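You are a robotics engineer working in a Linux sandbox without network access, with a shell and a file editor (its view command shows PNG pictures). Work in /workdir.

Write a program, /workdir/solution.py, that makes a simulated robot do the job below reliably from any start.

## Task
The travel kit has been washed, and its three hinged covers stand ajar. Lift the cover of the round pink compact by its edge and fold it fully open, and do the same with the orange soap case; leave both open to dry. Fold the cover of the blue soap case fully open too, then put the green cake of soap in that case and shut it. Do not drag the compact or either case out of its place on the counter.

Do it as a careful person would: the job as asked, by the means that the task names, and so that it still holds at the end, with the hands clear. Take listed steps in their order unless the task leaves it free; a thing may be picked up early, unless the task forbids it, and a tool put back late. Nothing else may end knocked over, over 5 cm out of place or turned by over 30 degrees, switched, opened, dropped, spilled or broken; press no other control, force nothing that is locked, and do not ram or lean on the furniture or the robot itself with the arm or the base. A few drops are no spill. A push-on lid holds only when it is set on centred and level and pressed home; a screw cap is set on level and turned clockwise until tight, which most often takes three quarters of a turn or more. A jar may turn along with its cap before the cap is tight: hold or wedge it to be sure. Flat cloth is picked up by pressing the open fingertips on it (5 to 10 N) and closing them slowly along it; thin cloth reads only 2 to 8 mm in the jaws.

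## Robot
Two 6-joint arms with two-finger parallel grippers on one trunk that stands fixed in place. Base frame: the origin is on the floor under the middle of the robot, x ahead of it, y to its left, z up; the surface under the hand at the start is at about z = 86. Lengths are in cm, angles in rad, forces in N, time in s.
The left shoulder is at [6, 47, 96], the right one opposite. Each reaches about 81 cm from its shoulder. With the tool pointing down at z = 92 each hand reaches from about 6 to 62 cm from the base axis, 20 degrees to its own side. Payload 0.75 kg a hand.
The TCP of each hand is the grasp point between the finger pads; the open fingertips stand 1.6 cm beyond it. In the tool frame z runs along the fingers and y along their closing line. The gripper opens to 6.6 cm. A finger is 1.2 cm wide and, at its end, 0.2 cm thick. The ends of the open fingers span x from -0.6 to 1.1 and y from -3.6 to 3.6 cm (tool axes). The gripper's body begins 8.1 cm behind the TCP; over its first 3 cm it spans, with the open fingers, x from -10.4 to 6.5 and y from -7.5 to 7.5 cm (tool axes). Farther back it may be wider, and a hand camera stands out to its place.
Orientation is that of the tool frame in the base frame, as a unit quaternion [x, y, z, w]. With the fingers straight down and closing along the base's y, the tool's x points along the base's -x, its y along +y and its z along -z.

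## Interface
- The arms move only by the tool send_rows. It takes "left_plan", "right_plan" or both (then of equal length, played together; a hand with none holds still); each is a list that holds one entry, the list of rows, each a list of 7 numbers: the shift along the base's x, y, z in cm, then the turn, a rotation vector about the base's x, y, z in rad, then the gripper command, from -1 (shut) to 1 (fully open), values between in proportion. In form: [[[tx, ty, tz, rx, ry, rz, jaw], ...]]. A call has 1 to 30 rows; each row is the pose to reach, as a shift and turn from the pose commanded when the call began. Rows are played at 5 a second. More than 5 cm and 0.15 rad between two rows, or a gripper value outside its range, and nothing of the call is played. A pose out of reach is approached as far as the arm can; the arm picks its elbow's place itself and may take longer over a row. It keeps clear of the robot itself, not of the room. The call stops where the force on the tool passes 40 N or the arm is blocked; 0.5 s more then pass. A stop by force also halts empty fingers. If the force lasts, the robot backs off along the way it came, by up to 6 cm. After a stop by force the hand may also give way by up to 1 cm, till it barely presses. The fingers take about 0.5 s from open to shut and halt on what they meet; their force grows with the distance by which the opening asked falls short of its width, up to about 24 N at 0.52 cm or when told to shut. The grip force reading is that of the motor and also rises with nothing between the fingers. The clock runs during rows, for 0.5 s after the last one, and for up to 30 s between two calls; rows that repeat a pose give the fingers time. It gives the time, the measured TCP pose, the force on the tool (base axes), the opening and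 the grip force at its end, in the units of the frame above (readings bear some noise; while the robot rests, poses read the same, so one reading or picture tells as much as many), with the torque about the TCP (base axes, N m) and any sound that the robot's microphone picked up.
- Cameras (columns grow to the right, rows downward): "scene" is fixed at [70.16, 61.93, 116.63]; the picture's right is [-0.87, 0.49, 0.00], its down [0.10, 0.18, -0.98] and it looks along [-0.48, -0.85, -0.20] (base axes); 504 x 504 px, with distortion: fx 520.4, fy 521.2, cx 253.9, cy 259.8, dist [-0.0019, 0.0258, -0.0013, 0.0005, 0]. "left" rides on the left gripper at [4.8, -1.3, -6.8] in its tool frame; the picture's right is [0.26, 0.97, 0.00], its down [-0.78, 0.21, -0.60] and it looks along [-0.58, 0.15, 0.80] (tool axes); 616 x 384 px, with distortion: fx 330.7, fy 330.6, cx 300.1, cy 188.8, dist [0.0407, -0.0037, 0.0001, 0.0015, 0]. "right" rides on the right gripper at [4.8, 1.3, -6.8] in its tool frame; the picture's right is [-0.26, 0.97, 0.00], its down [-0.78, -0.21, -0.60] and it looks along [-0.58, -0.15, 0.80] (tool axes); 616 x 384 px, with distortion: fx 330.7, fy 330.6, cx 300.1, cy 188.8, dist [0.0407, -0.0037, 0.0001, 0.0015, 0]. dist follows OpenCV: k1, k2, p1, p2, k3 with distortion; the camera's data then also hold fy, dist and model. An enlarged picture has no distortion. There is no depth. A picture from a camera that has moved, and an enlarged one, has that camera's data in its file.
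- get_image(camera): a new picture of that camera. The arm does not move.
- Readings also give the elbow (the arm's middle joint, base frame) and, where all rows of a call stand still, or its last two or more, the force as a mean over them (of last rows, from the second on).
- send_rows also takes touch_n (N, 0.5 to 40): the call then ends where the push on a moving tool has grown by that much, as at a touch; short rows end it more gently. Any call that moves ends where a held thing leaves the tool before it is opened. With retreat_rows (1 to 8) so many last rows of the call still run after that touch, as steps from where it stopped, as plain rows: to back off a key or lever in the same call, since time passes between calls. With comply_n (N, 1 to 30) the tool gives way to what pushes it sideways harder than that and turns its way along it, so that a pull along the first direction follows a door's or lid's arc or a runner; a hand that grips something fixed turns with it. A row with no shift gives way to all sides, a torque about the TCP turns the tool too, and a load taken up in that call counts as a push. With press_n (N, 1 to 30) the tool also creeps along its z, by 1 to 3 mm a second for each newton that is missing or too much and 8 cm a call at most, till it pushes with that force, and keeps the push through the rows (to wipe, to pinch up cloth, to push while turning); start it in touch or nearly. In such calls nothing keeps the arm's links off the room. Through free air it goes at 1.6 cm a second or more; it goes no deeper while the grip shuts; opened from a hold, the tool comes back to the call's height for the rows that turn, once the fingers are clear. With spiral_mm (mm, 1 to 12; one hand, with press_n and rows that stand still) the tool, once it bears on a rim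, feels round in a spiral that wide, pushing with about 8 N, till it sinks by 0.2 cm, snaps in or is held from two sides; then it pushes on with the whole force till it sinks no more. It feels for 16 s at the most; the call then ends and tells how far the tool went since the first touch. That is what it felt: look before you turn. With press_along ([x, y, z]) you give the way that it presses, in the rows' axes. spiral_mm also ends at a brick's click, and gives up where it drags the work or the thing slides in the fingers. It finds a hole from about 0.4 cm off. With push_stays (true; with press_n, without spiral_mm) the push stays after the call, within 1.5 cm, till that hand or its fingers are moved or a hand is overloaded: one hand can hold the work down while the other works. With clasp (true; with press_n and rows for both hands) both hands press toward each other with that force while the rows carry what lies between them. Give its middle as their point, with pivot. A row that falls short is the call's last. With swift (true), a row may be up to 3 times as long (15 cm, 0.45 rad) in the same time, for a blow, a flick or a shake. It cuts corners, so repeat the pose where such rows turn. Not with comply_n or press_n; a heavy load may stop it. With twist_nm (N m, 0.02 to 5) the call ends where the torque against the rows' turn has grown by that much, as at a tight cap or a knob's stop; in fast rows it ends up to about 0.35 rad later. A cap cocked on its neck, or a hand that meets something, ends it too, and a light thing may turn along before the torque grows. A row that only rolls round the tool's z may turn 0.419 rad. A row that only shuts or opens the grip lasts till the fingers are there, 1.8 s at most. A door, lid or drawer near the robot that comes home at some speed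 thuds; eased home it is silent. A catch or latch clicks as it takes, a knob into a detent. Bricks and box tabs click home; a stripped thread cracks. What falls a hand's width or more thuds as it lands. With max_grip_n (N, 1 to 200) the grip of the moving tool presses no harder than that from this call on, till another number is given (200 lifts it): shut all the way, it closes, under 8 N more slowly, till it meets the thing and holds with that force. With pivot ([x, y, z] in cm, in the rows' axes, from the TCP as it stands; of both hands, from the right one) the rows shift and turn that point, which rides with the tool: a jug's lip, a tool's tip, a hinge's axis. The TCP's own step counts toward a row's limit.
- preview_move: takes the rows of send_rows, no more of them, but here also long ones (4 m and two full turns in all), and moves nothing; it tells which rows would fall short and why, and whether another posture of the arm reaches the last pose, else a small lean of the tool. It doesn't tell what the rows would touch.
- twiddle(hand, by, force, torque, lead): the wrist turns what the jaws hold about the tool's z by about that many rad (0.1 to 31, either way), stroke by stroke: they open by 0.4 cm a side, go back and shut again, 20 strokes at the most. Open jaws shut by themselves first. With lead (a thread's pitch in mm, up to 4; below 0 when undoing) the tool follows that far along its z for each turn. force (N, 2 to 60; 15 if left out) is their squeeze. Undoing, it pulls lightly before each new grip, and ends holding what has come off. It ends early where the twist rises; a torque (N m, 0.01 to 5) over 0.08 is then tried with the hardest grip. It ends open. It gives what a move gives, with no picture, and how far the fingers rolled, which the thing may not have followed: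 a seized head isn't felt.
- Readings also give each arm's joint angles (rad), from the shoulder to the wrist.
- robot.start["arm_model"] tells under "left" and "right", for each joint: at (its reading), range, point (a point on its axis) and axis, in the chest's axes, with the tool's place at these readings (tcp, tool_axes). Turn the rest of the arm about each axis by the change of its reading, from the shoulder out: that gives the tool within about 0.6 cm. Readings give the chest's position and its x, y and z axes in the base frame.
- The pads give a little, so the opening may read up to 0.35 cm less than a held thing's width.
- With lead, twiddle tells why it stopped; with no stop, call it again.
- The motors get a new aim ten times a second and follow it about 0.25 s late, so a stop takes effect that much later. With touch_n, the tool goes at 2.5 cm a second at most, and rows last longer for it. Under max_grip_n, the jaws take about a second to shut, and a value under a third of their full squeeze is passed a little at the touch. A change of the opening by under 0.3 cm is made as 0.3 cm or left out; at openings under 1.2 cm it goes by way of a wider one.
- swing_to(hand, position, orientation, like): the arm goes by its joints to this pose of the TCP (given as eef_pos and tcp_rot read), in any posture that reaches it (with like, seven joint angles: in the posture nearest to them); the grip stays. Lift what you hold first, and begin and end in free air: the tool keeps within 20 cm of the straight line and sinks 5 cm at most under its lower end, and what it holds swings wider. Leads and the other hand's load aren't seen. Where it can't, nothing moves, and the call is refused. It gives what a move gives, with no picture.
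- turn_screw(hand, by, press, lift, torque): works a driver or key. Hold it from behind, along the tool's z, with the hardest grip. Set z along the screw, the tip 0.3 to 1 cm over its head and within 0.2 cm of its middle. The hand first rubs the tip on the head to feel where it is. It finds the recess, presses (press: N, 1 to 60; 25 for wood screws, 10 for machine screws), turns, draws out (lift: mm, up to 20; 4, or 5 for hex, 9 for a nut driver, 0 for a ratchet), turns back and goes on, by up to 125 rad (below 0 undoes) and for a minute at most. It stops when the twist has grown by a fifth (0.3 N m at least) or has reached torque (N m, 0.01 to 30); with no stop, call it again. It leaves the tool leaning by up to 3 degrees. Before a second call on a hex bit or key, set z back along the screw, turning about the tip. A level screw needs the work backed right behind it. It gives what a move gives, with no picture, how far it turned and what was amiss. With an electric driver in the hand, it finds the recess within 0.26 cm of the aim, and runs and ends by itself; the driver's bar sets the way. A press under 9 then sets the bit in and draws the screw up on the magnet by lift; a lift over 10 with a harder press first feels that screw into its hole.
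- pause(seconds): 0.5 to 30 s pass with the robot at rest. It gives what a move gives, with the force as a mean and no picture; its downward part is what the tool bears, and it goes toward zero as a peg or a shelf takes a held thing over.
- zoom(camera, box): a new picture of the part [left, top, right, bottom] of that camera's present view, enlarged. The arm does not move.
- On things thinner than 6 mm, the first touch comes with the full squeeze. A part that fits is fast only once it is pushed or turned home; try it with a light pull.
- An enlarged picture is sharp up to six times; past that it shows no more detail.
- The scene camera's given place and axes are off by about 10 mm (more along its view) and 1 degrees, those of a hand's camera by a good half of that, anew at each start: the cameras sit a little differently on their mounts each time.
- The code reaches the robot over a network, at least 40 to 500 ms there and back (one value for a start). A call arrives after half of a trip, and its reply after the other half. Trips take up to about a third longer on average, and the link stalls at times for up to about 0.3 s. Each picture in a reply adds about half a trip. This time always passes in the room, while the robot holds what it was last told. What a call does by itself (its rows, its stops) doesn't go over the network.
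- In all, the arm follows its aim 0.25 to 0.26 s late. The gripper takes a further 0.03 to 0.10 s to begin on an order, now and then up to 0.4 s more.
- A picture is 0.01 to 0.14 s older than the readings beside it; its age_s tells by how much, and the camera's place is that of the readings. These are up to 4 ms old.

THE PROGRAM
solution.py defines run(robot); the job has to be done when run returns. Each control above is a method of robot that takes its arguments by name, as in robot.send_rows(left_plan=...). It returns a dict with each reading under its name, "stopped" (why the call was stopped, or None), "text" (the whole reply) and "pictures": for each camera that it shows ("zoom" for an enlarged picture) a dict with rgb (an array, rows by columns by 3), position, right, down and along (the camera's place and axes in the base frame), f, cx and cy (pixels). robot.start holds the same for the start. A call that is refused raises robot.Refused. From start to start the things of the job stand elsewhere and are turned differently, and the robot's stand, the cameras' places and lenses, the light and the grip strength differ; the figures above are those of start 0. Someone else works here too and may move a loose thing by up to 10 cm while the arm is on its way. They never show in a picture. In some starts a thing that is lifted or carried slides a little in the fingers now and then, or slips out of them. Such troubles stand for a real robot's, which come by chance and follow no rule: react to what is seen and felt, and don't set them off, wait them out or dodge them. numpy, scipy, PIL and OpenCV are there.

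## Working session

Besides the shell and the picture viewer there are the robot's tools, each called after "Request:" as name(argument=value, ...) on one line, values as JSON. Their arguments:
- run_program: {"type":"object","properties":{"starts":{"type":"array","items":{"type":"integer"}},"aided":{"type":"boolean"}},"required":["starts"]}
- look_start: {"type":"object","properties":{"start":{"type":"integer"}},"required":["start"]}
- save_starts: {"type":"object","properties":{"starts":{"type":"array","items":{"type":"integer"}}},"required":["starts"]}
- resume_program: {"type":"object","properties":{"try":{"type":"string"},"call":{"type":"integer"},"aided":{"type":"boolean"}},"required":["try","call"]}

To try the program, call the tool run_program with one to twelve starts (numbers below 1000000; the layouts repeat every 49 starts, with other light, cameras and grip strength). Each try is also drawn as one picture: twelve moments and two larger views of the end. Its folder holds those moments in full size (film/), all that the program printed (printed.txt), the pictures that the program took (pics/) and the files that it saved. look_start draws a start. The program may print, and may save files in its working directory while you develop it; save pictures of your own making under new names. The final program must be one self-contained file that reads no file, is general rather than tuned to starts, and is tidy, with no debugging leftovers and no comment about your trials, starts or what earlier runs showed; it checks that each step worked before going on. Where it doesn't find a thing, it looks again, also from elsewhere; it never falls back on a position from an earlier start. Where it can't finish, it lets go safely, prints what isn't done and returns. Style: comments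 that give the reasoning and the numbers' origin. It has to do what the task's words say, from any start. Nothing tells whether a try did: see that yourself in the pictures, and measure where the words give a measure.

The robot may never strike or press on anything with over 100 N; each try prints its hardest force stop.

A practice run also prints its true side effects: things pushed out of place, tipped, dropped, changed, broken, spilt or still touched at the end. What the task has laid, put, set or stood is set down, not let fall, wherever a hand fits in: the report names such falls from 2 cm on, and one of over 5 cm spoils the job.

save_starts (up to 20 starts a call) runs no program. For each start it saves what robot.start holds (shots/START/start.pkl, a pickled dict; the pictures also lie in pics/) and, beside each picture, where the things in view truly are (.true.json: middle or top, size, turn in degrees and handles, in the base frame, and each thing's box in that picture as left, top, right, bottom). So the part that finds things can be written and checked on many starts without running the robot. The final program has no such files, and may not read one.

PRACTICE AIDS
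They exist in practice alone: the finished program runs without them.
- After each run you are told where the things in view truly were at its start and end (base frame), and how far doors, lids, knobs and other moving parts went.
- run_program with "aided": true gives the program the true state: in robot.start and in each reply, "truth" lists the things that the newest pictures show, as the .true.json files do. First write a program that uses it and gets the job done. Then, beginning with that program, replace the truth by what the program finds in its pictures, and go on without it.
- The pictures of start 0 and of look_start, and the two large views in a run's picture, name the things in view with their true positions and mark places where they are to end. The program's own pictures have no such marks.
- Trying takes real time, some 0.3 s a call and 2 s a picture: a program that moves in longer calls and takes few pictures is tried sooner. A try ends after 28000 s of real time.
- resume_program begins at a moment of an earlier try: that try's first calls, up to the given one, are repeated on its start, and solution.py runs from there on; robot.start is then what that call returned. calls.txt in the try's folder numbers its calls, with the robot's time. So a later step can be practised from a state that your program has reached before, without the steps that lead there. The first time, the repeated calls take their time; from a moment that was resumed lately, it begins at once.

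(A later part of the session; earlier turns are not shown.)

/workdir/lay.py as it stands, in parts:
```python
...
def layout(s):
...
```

```bash
cd /workdir && cat > geo.py <<'EOF'
import numpy as np
from scipy.spatial.transform import Rotation as Rot
D=np.pi/180
def rv(v): return Rot.from_rotvec(v).as_matrix()
def fin(b):
    b=np.asarray(b,float)
    return np.minimum(0.69+0.28*b,2.95),-np.minimum(0.3+0.36*b,2.8),0.02+0.095*np.minimum(b,4.6),np.minimum(0.15+0.47*b,2.65)
def _finger():
    b=np.r_[np.arange(0,5,0.2),np.arange(5,9.2,0.7)];xp,xm,yi,yo=fin(b)
    return np.vstack([np.c_[xm+(xp-xm)*u,y,1.6-b] for u in np.linspace(0,1,5) for y in(yi,yo)])
FIN=_finger()
def box(x0,x1,y,b0,b1):
    g=np.stack(np.meshgrid(*[np.linspace(a,c,int((c-a)/1.5)+2) for a,c in((x0,x1),(-y,y),(1.6-b1,1.6-b0))]),-1).reshape(-1,3)
    return g
BODY=np.vstack([box(-2,2,7.5,9.1,12),box(-3.7,3.2,3.5,12,22),box(2,6.5,2.8,9.1,11.8),box(-11,-3.7,2.3,11.2,15)])
def finger(m,g): return (FIN+[0,g/2,0])*[1,m,1]
def sbox(P,c,h):
    q=np.abs(P-c)-h;return np.linalg.norm(np.maximum(q,0),axis=-1)+np.minimum(q.max(-1),0)
def scyl(P,c,r,h):
    q=np.stack([np.hypot(P[...,0]-c[0],P[...,1]-c[1])-r,np.abs(P[...,2]-c[2])-h],-1);return np.linalg.norm(np.maximum(q,0),axis=-1)+np.minimum(q.max(-1),0)
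HINGE={'case':np.array([3.4,0,3.3]),'compact':np.array([3.5,0,1.1])}
def sdf(kind,al,P):
    Q=(P-HINGE[kind])@rv([0,al,0])
    if kind=='compact': return scyl(P,(0,0,.5),3.5,.5),scyl(Q,(-3.5,0,.3),3.5,.3)
    return np.maximum(sbox(P,(0,0,1.6),(3.4,5,1.6)),-sbox(P,(0,0,5.3),(3.2,4.8,5))),np.minimum(sbox(Q,(-3.4,0,.55),(3.4,5,.55)),sbox(Q,(-7.1,0,.27),(.4,1.2,.2)))
def unit(v): return v/np.linalg.norm(v)
def frame(u,t):
    w=unit(t-u*(t@u));return np.c_[u,w,np.cross(u,w)]
def stroke(kind,sg,m,phi,el,d,r,bA,bB,gaps):
    H=HINGE[kind]
    if kind=='case': A=np.array([3.4-d,sg*4.8,3.2]);yB=5
    else: A=np.array([3.5-d,sg*np.sqrt(2.8**2-(3.5-d)**2),1.0]);yB=np.sqrt(3.5**2-(r-3.5)**2)
    al=np.arange(5,170,0.5)*D;B=H+np.c_[-r*np.cos(al),np.full(len(al),sg*yB),r*np.sin(al)];L=np.linalg.norm(B-A,axis=1)
    t=np.array([-np.cos(el)*np.cos(phi),sg*np.cos(el)*np.sin(phi),np.sin(el)]);out=[]
    edge=lambda b,mm,g:np.array([fin(b)[0 if m*sg>0 else 1],mm*(g/2+fin(b)[3]),1.6-b])
    for g in gaps:
        a,b=edge(bA,-m,g),edge(bB,m,g);an=np.interp(np.linalg.norm(b-a),L,al)
        Bw=H+[-r*np.cos(an),sg*yB,r*np.sin(an)]
        R=frame(unit(Bw-A),t)@frame(unit(b-a),np.array([0,0,-1.])).T
        out.append((A-R@a,R,g,an))
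    return out
def report(kind,st,m,al0):
    rows=[]
    for p,R,g,an in st:
        fa,fb,bd=finger(-m,g)@R.T+p,finger(m,g)@R.T+p,BODY@R.T+p;a=max(an,al0)
        A=sdf(kind,a,fa);B=sdf(kind,a,fb);C=sdf(kind,a,bd);t=-R[:,2]
        rows.append([g,an/D,np.degrees(np.arctan2(abs(t[1]),-t[0])),np.degrees(np.arcsin(t[2])),A[0].min(),A[1].min(),B[0].min(),B[1].min(),min(C[0].min(),C[1].min()),bd[:,2].min(),fa[:,2].min()])
    return np.array(rows)
if __name__=='__main__':
    np.set_printoptions(precision=2,suppress=True,linewidth=200)
    G=[0,1.3,2,3,4,5,6,6.6]
    print('gap alpha phi elev | A-base A-lid B-base B-lid body-obj body-z A-z')
    for kind,al0,args in(('case',30,(80,36,5.6,5.6,1.0,2.4)),('case',30,(90,34,5.8,5.8,1.0,2.2)),('case',70,(90,38,3.8,4.6,1.5,3.6)),('compact',50,(80,45,3.9,4.0,0,2.2))):
        for m in(1,-1):
            print(kind,args,m);print(report(kind,stroke(kind,1,m,args[0]*D,args[1]*D,*args[2:],G),m,al0*D))
EOF
python3 geo.py
```

```text
gap alpha phi elev | A-base A-lid B-base B-lid body-obj body-z A-z
case (80, 36, 5.6, 5.6, 1.0, 2.4) 1
[[ 0.   23.54 79.36 34.06 -0.07  2.02  0.03  0.36  5.51  2.    3.04]
 [ 1.3  35.47 75.62 25.8   0.    2.7   1.37  0.    5.93  1.05  3.07]
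 [ 2.   42.53 74.07 24.21 -0.    3.31  1.97  0.    6.01  1.11  2.91]
 [ 3.   53.21 72.36 23.78 -0.    4.07  2.78  0.    6.11  1.55  2.83]
 [ 4.   64.62 71.3  24.74 -0.    4.65  3.43  0.    6.12  2.23  2.89]
 [ 5.   76.95 71.02 26.64 -0.    4.98  3.88  0.    6.11  3.07  3.04]
 [ 6.   90.55 71.76 29.19 -0.    5.06  4.08  0.    6.13  3.99  3.18]
 [ 6.6  99.6  72.84 30.94 -0.    5.04  4.04  0.    6.18  4.57  3.14]]
case (80, 36, 5.6, 5.6, 1.0, 2.4) -1
[[ 0.   23.76 79.27 33.78 -0.08  1.97 -0.02  0.34  5.52  1.99  3.03]
 [ 1.3  35.63 75.58 25.75 -0.    2.69  1.38  0.    5.94  0.98  3.04]
 [ 2.   42.66 74.05 24.19  0.    3.29  2.    0.    6.01  1.02  2.85]
 [ 3.   53.32 72.35 23.78 -0.    4.05  2.83  0.    6.11  1.43  2.74]
 [ 4.   64.72 71.3  24.76 -0.    4.67  3.49  0.    6.12  2.09  2.76]
 [ 5.   77.04 71.03 26.66 -0.    5.04  3.96  0.    6.11  2.9   2.88]
 [ 6.   90.64 71.76 29.2  -0.    5.12  4.17  0.    6.13  3.29  3.09]
 [ 6.6  99.69 72.85 30.95 -0.    5.09  4.13  0.    6.18  3.23  3.19]]
case (90, 34, 5.8, 5.8, 1.0, 2.2) 1
[[ 0.   20.71 88.64 28.68 -0.02  2.12  0.1   0.56  5.84  1.03  3.14]
 [ 1.3  32.47 84.75 19.84 -0.    2.57  1.5   0.    6.39  0.01  2.62]
 [ 2.   39.33 82.86 18.    0.    3.18  2.18  0.    6.44  0.05  2.43]
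 [ 3.   49.63 80.45 17.19 -0.    3.98  3.04  0.    6.53  0.45  2.32]
 [ 4.   60.53 78.48 17.8  -0.    4.65  3.75  0.    6.55  1.09  2.34]
 [ 5.   72.18 77.06 19.39  0.    5.13  4.28  0.    6.54  1.89  2.47]
 [ 6.   84.86 76.35 21.74 -0.    5.34  4.58  0.    6.51  2.8   2.67]
 [ 6.6  93.15 76.37 23.45 -0.    5.33  4.62  0.    6.53  3.38  2.83]]
case (90, 34, 5.8, 5.8, 1.0, 2.2) -1
[[ 0.   20.88 88.58 28.46 -0.04  2.06  0.07  0.53  5.84  0.95  3.11]
 [ 1.3  32.58 84.72 19.8  -0.    2.55  1.52  0.    6.39 -0.04  2.59]
 [ 2.   39.43 82.84 17.98 -0.    3.16  2.21  0.    6.43 -0.04  2.37]
 [ 3.   49.71 80.44 17.19  0.    3.96  3.09  0.    6.53  0.33  2.21]
 [ 4.   60.6  78.47 17.8  -0.    4.63  3.82  0.    6.56  0.94  2.19]
 [ 5.   72.25 77.05 19.4  -0.    5.14  4.36  0.    6.55  1.72  2.29]
 [ 6.   84.92 76.35 21.76 -0.    5.4   4.67  0.    6.52  1.98  2.48]
 [ 6.6  93.21 76.37 23.46 -0.    5.38  4.72  0.    6.53  1.94  2.63]]
case (90, 38, 3.8, 4.6, 1.5, 3.6) 1
[[  0.    46.01  89.07  34.76   0.02   2.82   0.77   1.31   3.8    2.07   2.93]
 [  1.3   63.24  84.74  29.39   0.     2.95   1.64   0.42   4.27   1.71   3.16]
 [  2.    73.86  82.8   29.17   0.     3.08   1.99   0.     4.39   2.11   3.18]
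 [  3.    91.05  81.54  31.     0.     3.35   2.11   0.     4.37   3.12   3.13]
 [  4.   112.01  83.26  34.47   0.01   3.24   2.     0.     4.47   4.13   2.99]
 [  5.   142.65  91.48  38.33   0.03   3.15   1.78  -0.32   4.69   4.07   2.77]
 [  6.   169.5  100.81  38.13   0.04   3.08   2.53  -0.55   5.09   3.68   2.62]
 [  6.6  169.5   99.75  38.16   0.04   3.09   3.17  -0.55   5.24   3.69   2.62]]
case (90, 38, 3.8, 4.6, 1.5, 3.6) -1
[[  0.    46.51  88.95  34.46  -0.05   2.69   0.7    1.22   3.84   1.92   2.88]
 [  1.3   63.65  84.65  29.35   0.     2.88   1.67   0.38   4.28   1.62   3.18]
 [  2.    74.25  82.75  29.19  -0.     3.04   2.03   0.     4.39   1.98   3.15]
 [  3.    91.42  81.54  31.05   0.     3.33   2.21   0.     4.38   2.95   3.19]
 [  4.   112.42  83.33  34.54   0.01   3.26   2.13   0.     4.46   2.7    3.07]
 [  5.   143.29  91.7   38.37   0.02   3.14   1.79  -0.12   4.69   2.04   2.86]
 [  6.   169.5  100.79  38.13   0.03   3.07   2.5   -0.55   5.1    1.26   2.72]
 [  6.6  169.5   99.72  38.16   0.03   3.08   3.14  -0.55   5.25   1.29   2.72]]
compact (80, 45, 3.9, 4.0, 0, 2.2) 1
[[  0.    36.21  81.64  46.9    0.     2.04   0.12   0.47   5.66   2.55   1.  ]
 [  1.3   49.76  74.    38.49   0.     2.58   1.09   0.02   6.29   1.38   1.  ]
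 [  2.    59.04  71.86  37.16   0.     3.13   1.57   0.     6.33   1.47   1.  ]
 [  3.    74.25  70.64  37.79   0.     3.68   2.1    0.     6.35   2.14   1.  ]
 [  4.    92.15  71.96  40.37   0.     3.94   2.34   0.     6.37   3.22   1.  ]
 [  5.   114.44  77.24  43.95   0.     4.13   2.35   0.     6.48   3.81   1.  ]
 [  6.   149.57  92.05  46.54   0.     4.24   2.46  -0.29   6.73   3.72   1.  ]
 [  6.6  169.5  100.83  45.09  -0.     4.18   2.82  -0.3    6.95   3.14   1.  ]]
compact (80, 45, 3.9, 4.0, 0, 2.2) -1
[[  0.    36.95  80.88  46.03   0.     1.92   0.12   0.43   5.72   2.44   1.  ]
 [  1.3   50.35  73.82  38.34   0.     2.53   1.11   0.     6.29   1.23   1.  ]
 [  2.    59.56  71.77  37.14   0.     3.1    1.6    0.     6.33   1.3    1.  ]
 [  3.    74.72  70.64  37.85   0.     3.69   2.14   0.     6.34   1.93   1.  ]
 [  4.    92.61  72.03  40.44   0.     3.95   2.4    0.     6.36   2.84   1.  ]
 [  5.   114.95  77.4   44.03   0.     4.13   2.38   0.     6.49   2.69   1.  ]
 [  6.   150.52  92.52  46.52   0.     4.24   2.44  -0.29   6.74   2.03   1.  ]
 [  6.6  169.5  100.79  45.09  -0.     4.2    2.79  -0.3    6.94   1.28   1.  ]]
```

```bash
cd /workdir && cat > search.py <<'EOF'
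from geo import *
from scipy.optimize import differential_evolution as de
import sys
np.set_printoptions(precision=2,suppress=True,linewidth=200)
def trim(kind,m,x,phi,a1):
    G=np.r_[0,1.3,2,3,4,5,6,6.6];st=stroke(kind,1,m,phi*D,x[0]*D,*x[1:],G);an=np.array([s[3] for s in st])/D
    g1=np.interp(a1,an,G);return stroke(kind,1,m,phi*D,x[0]*D,*x[1:],np.r_[G[G<g1-0.05],g1])
def cost(x,kind,m,phi,a0,a1,show=False):
    T=report(kind,trim(kind,m,x,phi,a1),m,a0*D)
    if show: print(kind,'m',m,'phi',phi,x);print(T)
    pen=max(0,-T[:,4].min()-0.08)+max(0,-T[:,7].min()-0.08)+max(0,-T[:,6].min()-0.03)
    return -min(T[0,7]/0.6,T[:,9].min()/2.6)+10*pen+max(0,a1-T[-1,1]-0.5)*0.05+0.004*(np.ptp(T[:,2])+np.ptp(T[:,3]))-0.02*T[0,7]
for kind,a0,a1,bd in(('case',30,65,[(25,55),(4,6.0),(3.5,5.8),(0.8,2),(0.8,4)]),('case',60,133,[(25,55),(3,5.6),(3.5,5.8),(1.2,2.5),(1,4.5)]),('compact',50,128,[(35,60),(3,5),(3.2,5),(0,0.001),(1,4.5)])):
    for phi in(60,85,110):
        r=de(cost,bd,args=(kind,1,phi,a0,a1),maxiter=25,popsize=10,seed=0,polish=False,tol=1e-4);cost(r.x,kind,1,phi,a0,a1,True)
EOF
time python3 search.py
```

```text
case m 1 phi 60 [29.94  5.95  5.61  0.81  1.94]
[[ 0.   18.35 64.97 39.87  0.01  2.3   0.16  0.44  5.51  3.11  3.  ]
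 [ 1.3  30.12 60.03 30.    0.01  2.55  1.28 -0.07  6.21  1.82  3.16]
 [ 2.   36.99 59.19 28.24  0.    3.21  1.82 -0.02  6.28  1.82  3.2 ]
 [ 3.   47.28 58.81 27.73 -0.    4.01  2.63 -0.01  6.39  2.19  3.15]
 [ 4.   58.14 59.15 28.59  0.    4.62  3.31  0.05  6.4   2.81  3.2 ]
 [ 4.59 64.9  59.69 29.5   0.    4.92  3.65  0.05  6.43  3.25  3.19]]
case m 1 phi 85 [52.33  5.98  5.57  0.84  2.09]
[[ 0.   19.7  74.18 39.38  0.    2.24  0.13  0.41  5.44  3.03  3.01]
 [ 1.3  31.39 68.22 29.6   0.01  2.63  1.3  -0.06  6.1   1.76  3.17]
 [ 2.   38.25 66.1  27.92 -0.    3.28  1.81 -0.04  6.15  1.79  3.18]
 [ 3.   48.54 63.57 27.78 -0.    4.12  2.59  0.04  6.25  2.23  3.14]
 [ 4.   59.44 61.66 29.32  0.    4.72  3.24  0.04  6.24  2.96  3.19]
 [ 4.48 64.9  61.   30.47  0.01  4.94  3.48  0.03  6.25  3.38  3.17]]
case m 1 phi 110 [50.79  4.04  3.58  1.97  3.49]
[[ 0.   48.99 85.73 31.49  0.    2.06  0.88  0.08  3.88  1.76  3.09]
 [ 1.   64.69 79.86 31.33  0.    2.84  1.36  0.06  3.83  2.34  3.1 ]]
case m 1 phi 60 [28.74  5.54  4.36  1.21  3.05]
[[  0.    31.39  84.9   50.08   0.01   3.76   0.47   1.01   2.94   5.45   2.69]
 [  1.3   45.73  73.96  43.19   0.01   4.13   1.17   0.53   3.9    4.51   2.85]
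 [  2.    54.19  72.03  41.17   0.01   4.2    1.47   0.03   4.19   4.42   2.9 ]
 [  3.    67.17  71.5   39.78   0.01   4.58   1.86  -0.04   4.37   4.61   2.93]
 [  4.    81.45  72.85  39.52   0.01   4.88   2.05   0.02   4.47   5.04   2.93]
 [  5.    97.66  76.    39.82   0.01   4.9    2.21   0.01   4.62   5.2    2.9 ]
 [  6.   117.3   81.42  39.97   0.01   4.92   2.08   0.     4.79   4.97   2.86]
 [  6.6  132.48  86.35  39.42   0.01   4.95   2.05  -0.07   5.02   4.62   2.84]]
case m 1 phi 85 [40.31  5.59  4.37  1.25  3.34]
[[  0.    34.74  93.76  45.93   0.05   3.64   0.28   0.94   2.89   4.74   2.77]
 [  1.3   48.73  84.    39.57   0.03   4.05   1.2    0.49   3.79   3.98   2.93]
 [  2.    57.08  81.55  37.78   0.03   4.14   1.55   0.05   4.1    3.96   2.97]
 [  3.    69.98  79.73  36.78   0.03   4.68   1.99   0.05   4.21   4.24   2.99]
 [  4.    84.3   79.47  37.14   0.03   5.05   2.05   0.05   4.31   4.73   2.97]
 [  5.   100.7   80.89  38.43   0.03   5.01   2.12   0.04   4.36   4.84   2.92]
 [  6.   120.91  84.75  40.23   0.04   5.     1.83   0.01   4.52   4.87   2.83]
 [  6.45 132.5   87.87  41.01   0.05   5.01   1.75  -0.07   4.67   4.8    2.78]]
case m 1 phi 110 [44.71  5.59  3.97  1.48  3.52]
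[[  0.    35.79 100.1   40.75   0.03   3.56   0.28   0.82   2.88   4.18   2.83]
 [  1.3   51.59  90.63  35.27   0.02   3.93   1.24   0.28   3.7    3.53   2.99]
 [  2.    60.85  87.77  34.07   0.01   4.06   1.56  -0.05   3.92   3.61   3.02]
 [  3.    75.14  85.03  34.13   0.02   4.74   1.92   0.06   3.97   3.91   3.01]
 [  4.    91.16  83.76  35.88   0.02   5.01   1.77   0.05   3.99   4.19   2.94]
 [  5.   110.11  84.53  38.95   0.03   4.94   1.59   0.03   3.99   4.55   2.82]
 [  5.89 132.38  88.55  42.59   0.04   4.93   1.17  -0.07   4.22   4.84   2.65]]
compact m 1 phi 60 [35.04  4.92  4.19  0.    2.44]
[[  0.    32.54  88.08  50.87  -0.     2.61   0.08   0.6    5.19   3.88   1.  ]
 [  1.3   44.44  73.05  45.09  -0.     3.22   0.85   0.21   5.8    3.05   1.  ]
 [  2.    52.36  69.89  43.07  -0.     3.52   1.29   0.01   5.95   2.89   1.  ]
 [  3.    65.06  68.46  41.75  -0.     4.34   1.85   0.02   6.04   3.04   1.  ]
 [  4.    79.44  69.49  41.82  -0.     4.74   2.25   0.02   6.1    3.5    1.  ]
 [  5.    96.02  72.78  42.65  -0.     4.93   2.41   0.01   6.19   3.79   1.  ]
 [  6.   116.35  78.98  43.51  -0.     5.04   2.38   0.     6.36   3.7    1.  ]
 [  6.44 127.54  83.1   43.53  -0.     5.07   2.41  -0.08   6.43   3.54   1.  ]]
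compact m 1 phi 85 [44.87  4.96  4.02  0.    2.47]
[[  0.    32.42  94.07  47.98  -0.     2.58   0.08   0.56   5.22   3.5    1.  ]
 [  1.3   44.76  79.62  42.09  -0.     3.2    0.85   0.19   5.86   2.61   1.  ]
 [  2.    52.92  76.27  40.07  -0.     3.53   1.29   0.02   6.     2.45   1.  ]
 [  3.    65.99  74.05  39.01  -0.     4.37   1.83   0.04   6.07   2.66   1.  ]
 [  4.    80.8   73.88  39.64  -0.     4.8    2.2    0.03   6.09   3.21   1.  ]
 [  5.    97.97  75.8   41.43  -0.     4.98   2.3    0.02   6.13   3.45   1.  ]
 [  6.   119.32  80.85  43.84  -0.     5.08   2.21   0.     6.27   3.64   1.  ]
 [  6.3  127.31  83.39  44.54  -0.     5.11   2.21  -0.08   6.31   3.66   1.  ]]
compact m 1 phi 110 [48.04  4.97  3.88  0.    2.59]
[[  0.    34.34  99.3   45.7   -0.     2.5    0.09   0.47   5.22   3.13   1.  ]
 [  1.3   46.94  86.41  39.3   -0.     3.11   0.86   0.11   5.87   2.16   1.  ]
 [  2.    55.28  82.91  37.44  -0.     3.59   1.29   0.     5.94   2.07   1.  ]
 [  3.    68.7   79.75  37.04  -0.     4.41   1.8    0.01   5.98   2.43   1.  ]
 [  4.    84.02  78.32  38.73  -0.     4.85   2.09   0.01   5.94   2.9    1.  ]
 [  5.   102.02  79.12  41.94  -0.     5.01   2.07   0.01   5.96   3.38   1.  ]
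 [  6.   125.14  83.98  46.16  -0.     5.11   1.91  -0.01   6.05   3.9    1.  ]
 [  6.08 127.53  84.72  46.54  -0.     5.11   1.91  -0.08   6.06   3.93   1.  ]]
real	1m2.082s
user	1m1.563s
sys	0m0.034s
```

```bash
cd /workdir && cat > reach.py <<'EOF'
from geo import *
from lay import layout
import pickle
L={s:layout(s) for s in range(49)};pickle.dump(L,open('layouts.pkl','wb'))
for s,o in L.items():
    x,y,yaw=o['blue'];Ro=rv([0,0,(yaw+90)*D]);line=f'{s:2d} '
    for el in(25,32,39):
        best=(999,)
        for side,sh in(('L',[6,47,96]),('R',[6,-47,96])):
            for sg in(1,-1):
                ok=[]
                for phi in range(0,181,3):
                    t=np.array([-np.cos(el*D)*np.cos(phi*D),sg*np.cos(el*D)*np.sin(phi*D),np.sin(el*D)])
                    w=Ro@(np.array([-2.4,sg*4.0,3.2])+21.57*t)+[x,y,86]
                    if np.linalg.norm(w-sh)<60.0: ok.append(phi)
                if ok:
                    c=min(ok,key=lambda p:abs(p-69));best=min(best,(abs(c-69),side,sg,min(ok),max(ok)))
        line+=f' | e{el} {best[1:]}'
    if best[0]>0: print(line)
EOF
python3 reach.py
```

```text
28  | e25 ('L', -1, 72, 180) | e32 ('L', -1, 72, 180) | e39 ('L', -1, 72, 180)
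43  | e25 ('R', 1, 63, 150) | e32 ('R', 1, 66, 144) | e39 ('R', 1, 72, 141)
48  | e25 ('R', 1, 81, 150) | e32 ('R', 1, 84, 144) | e39 ('R', 1, 93, 135)
```

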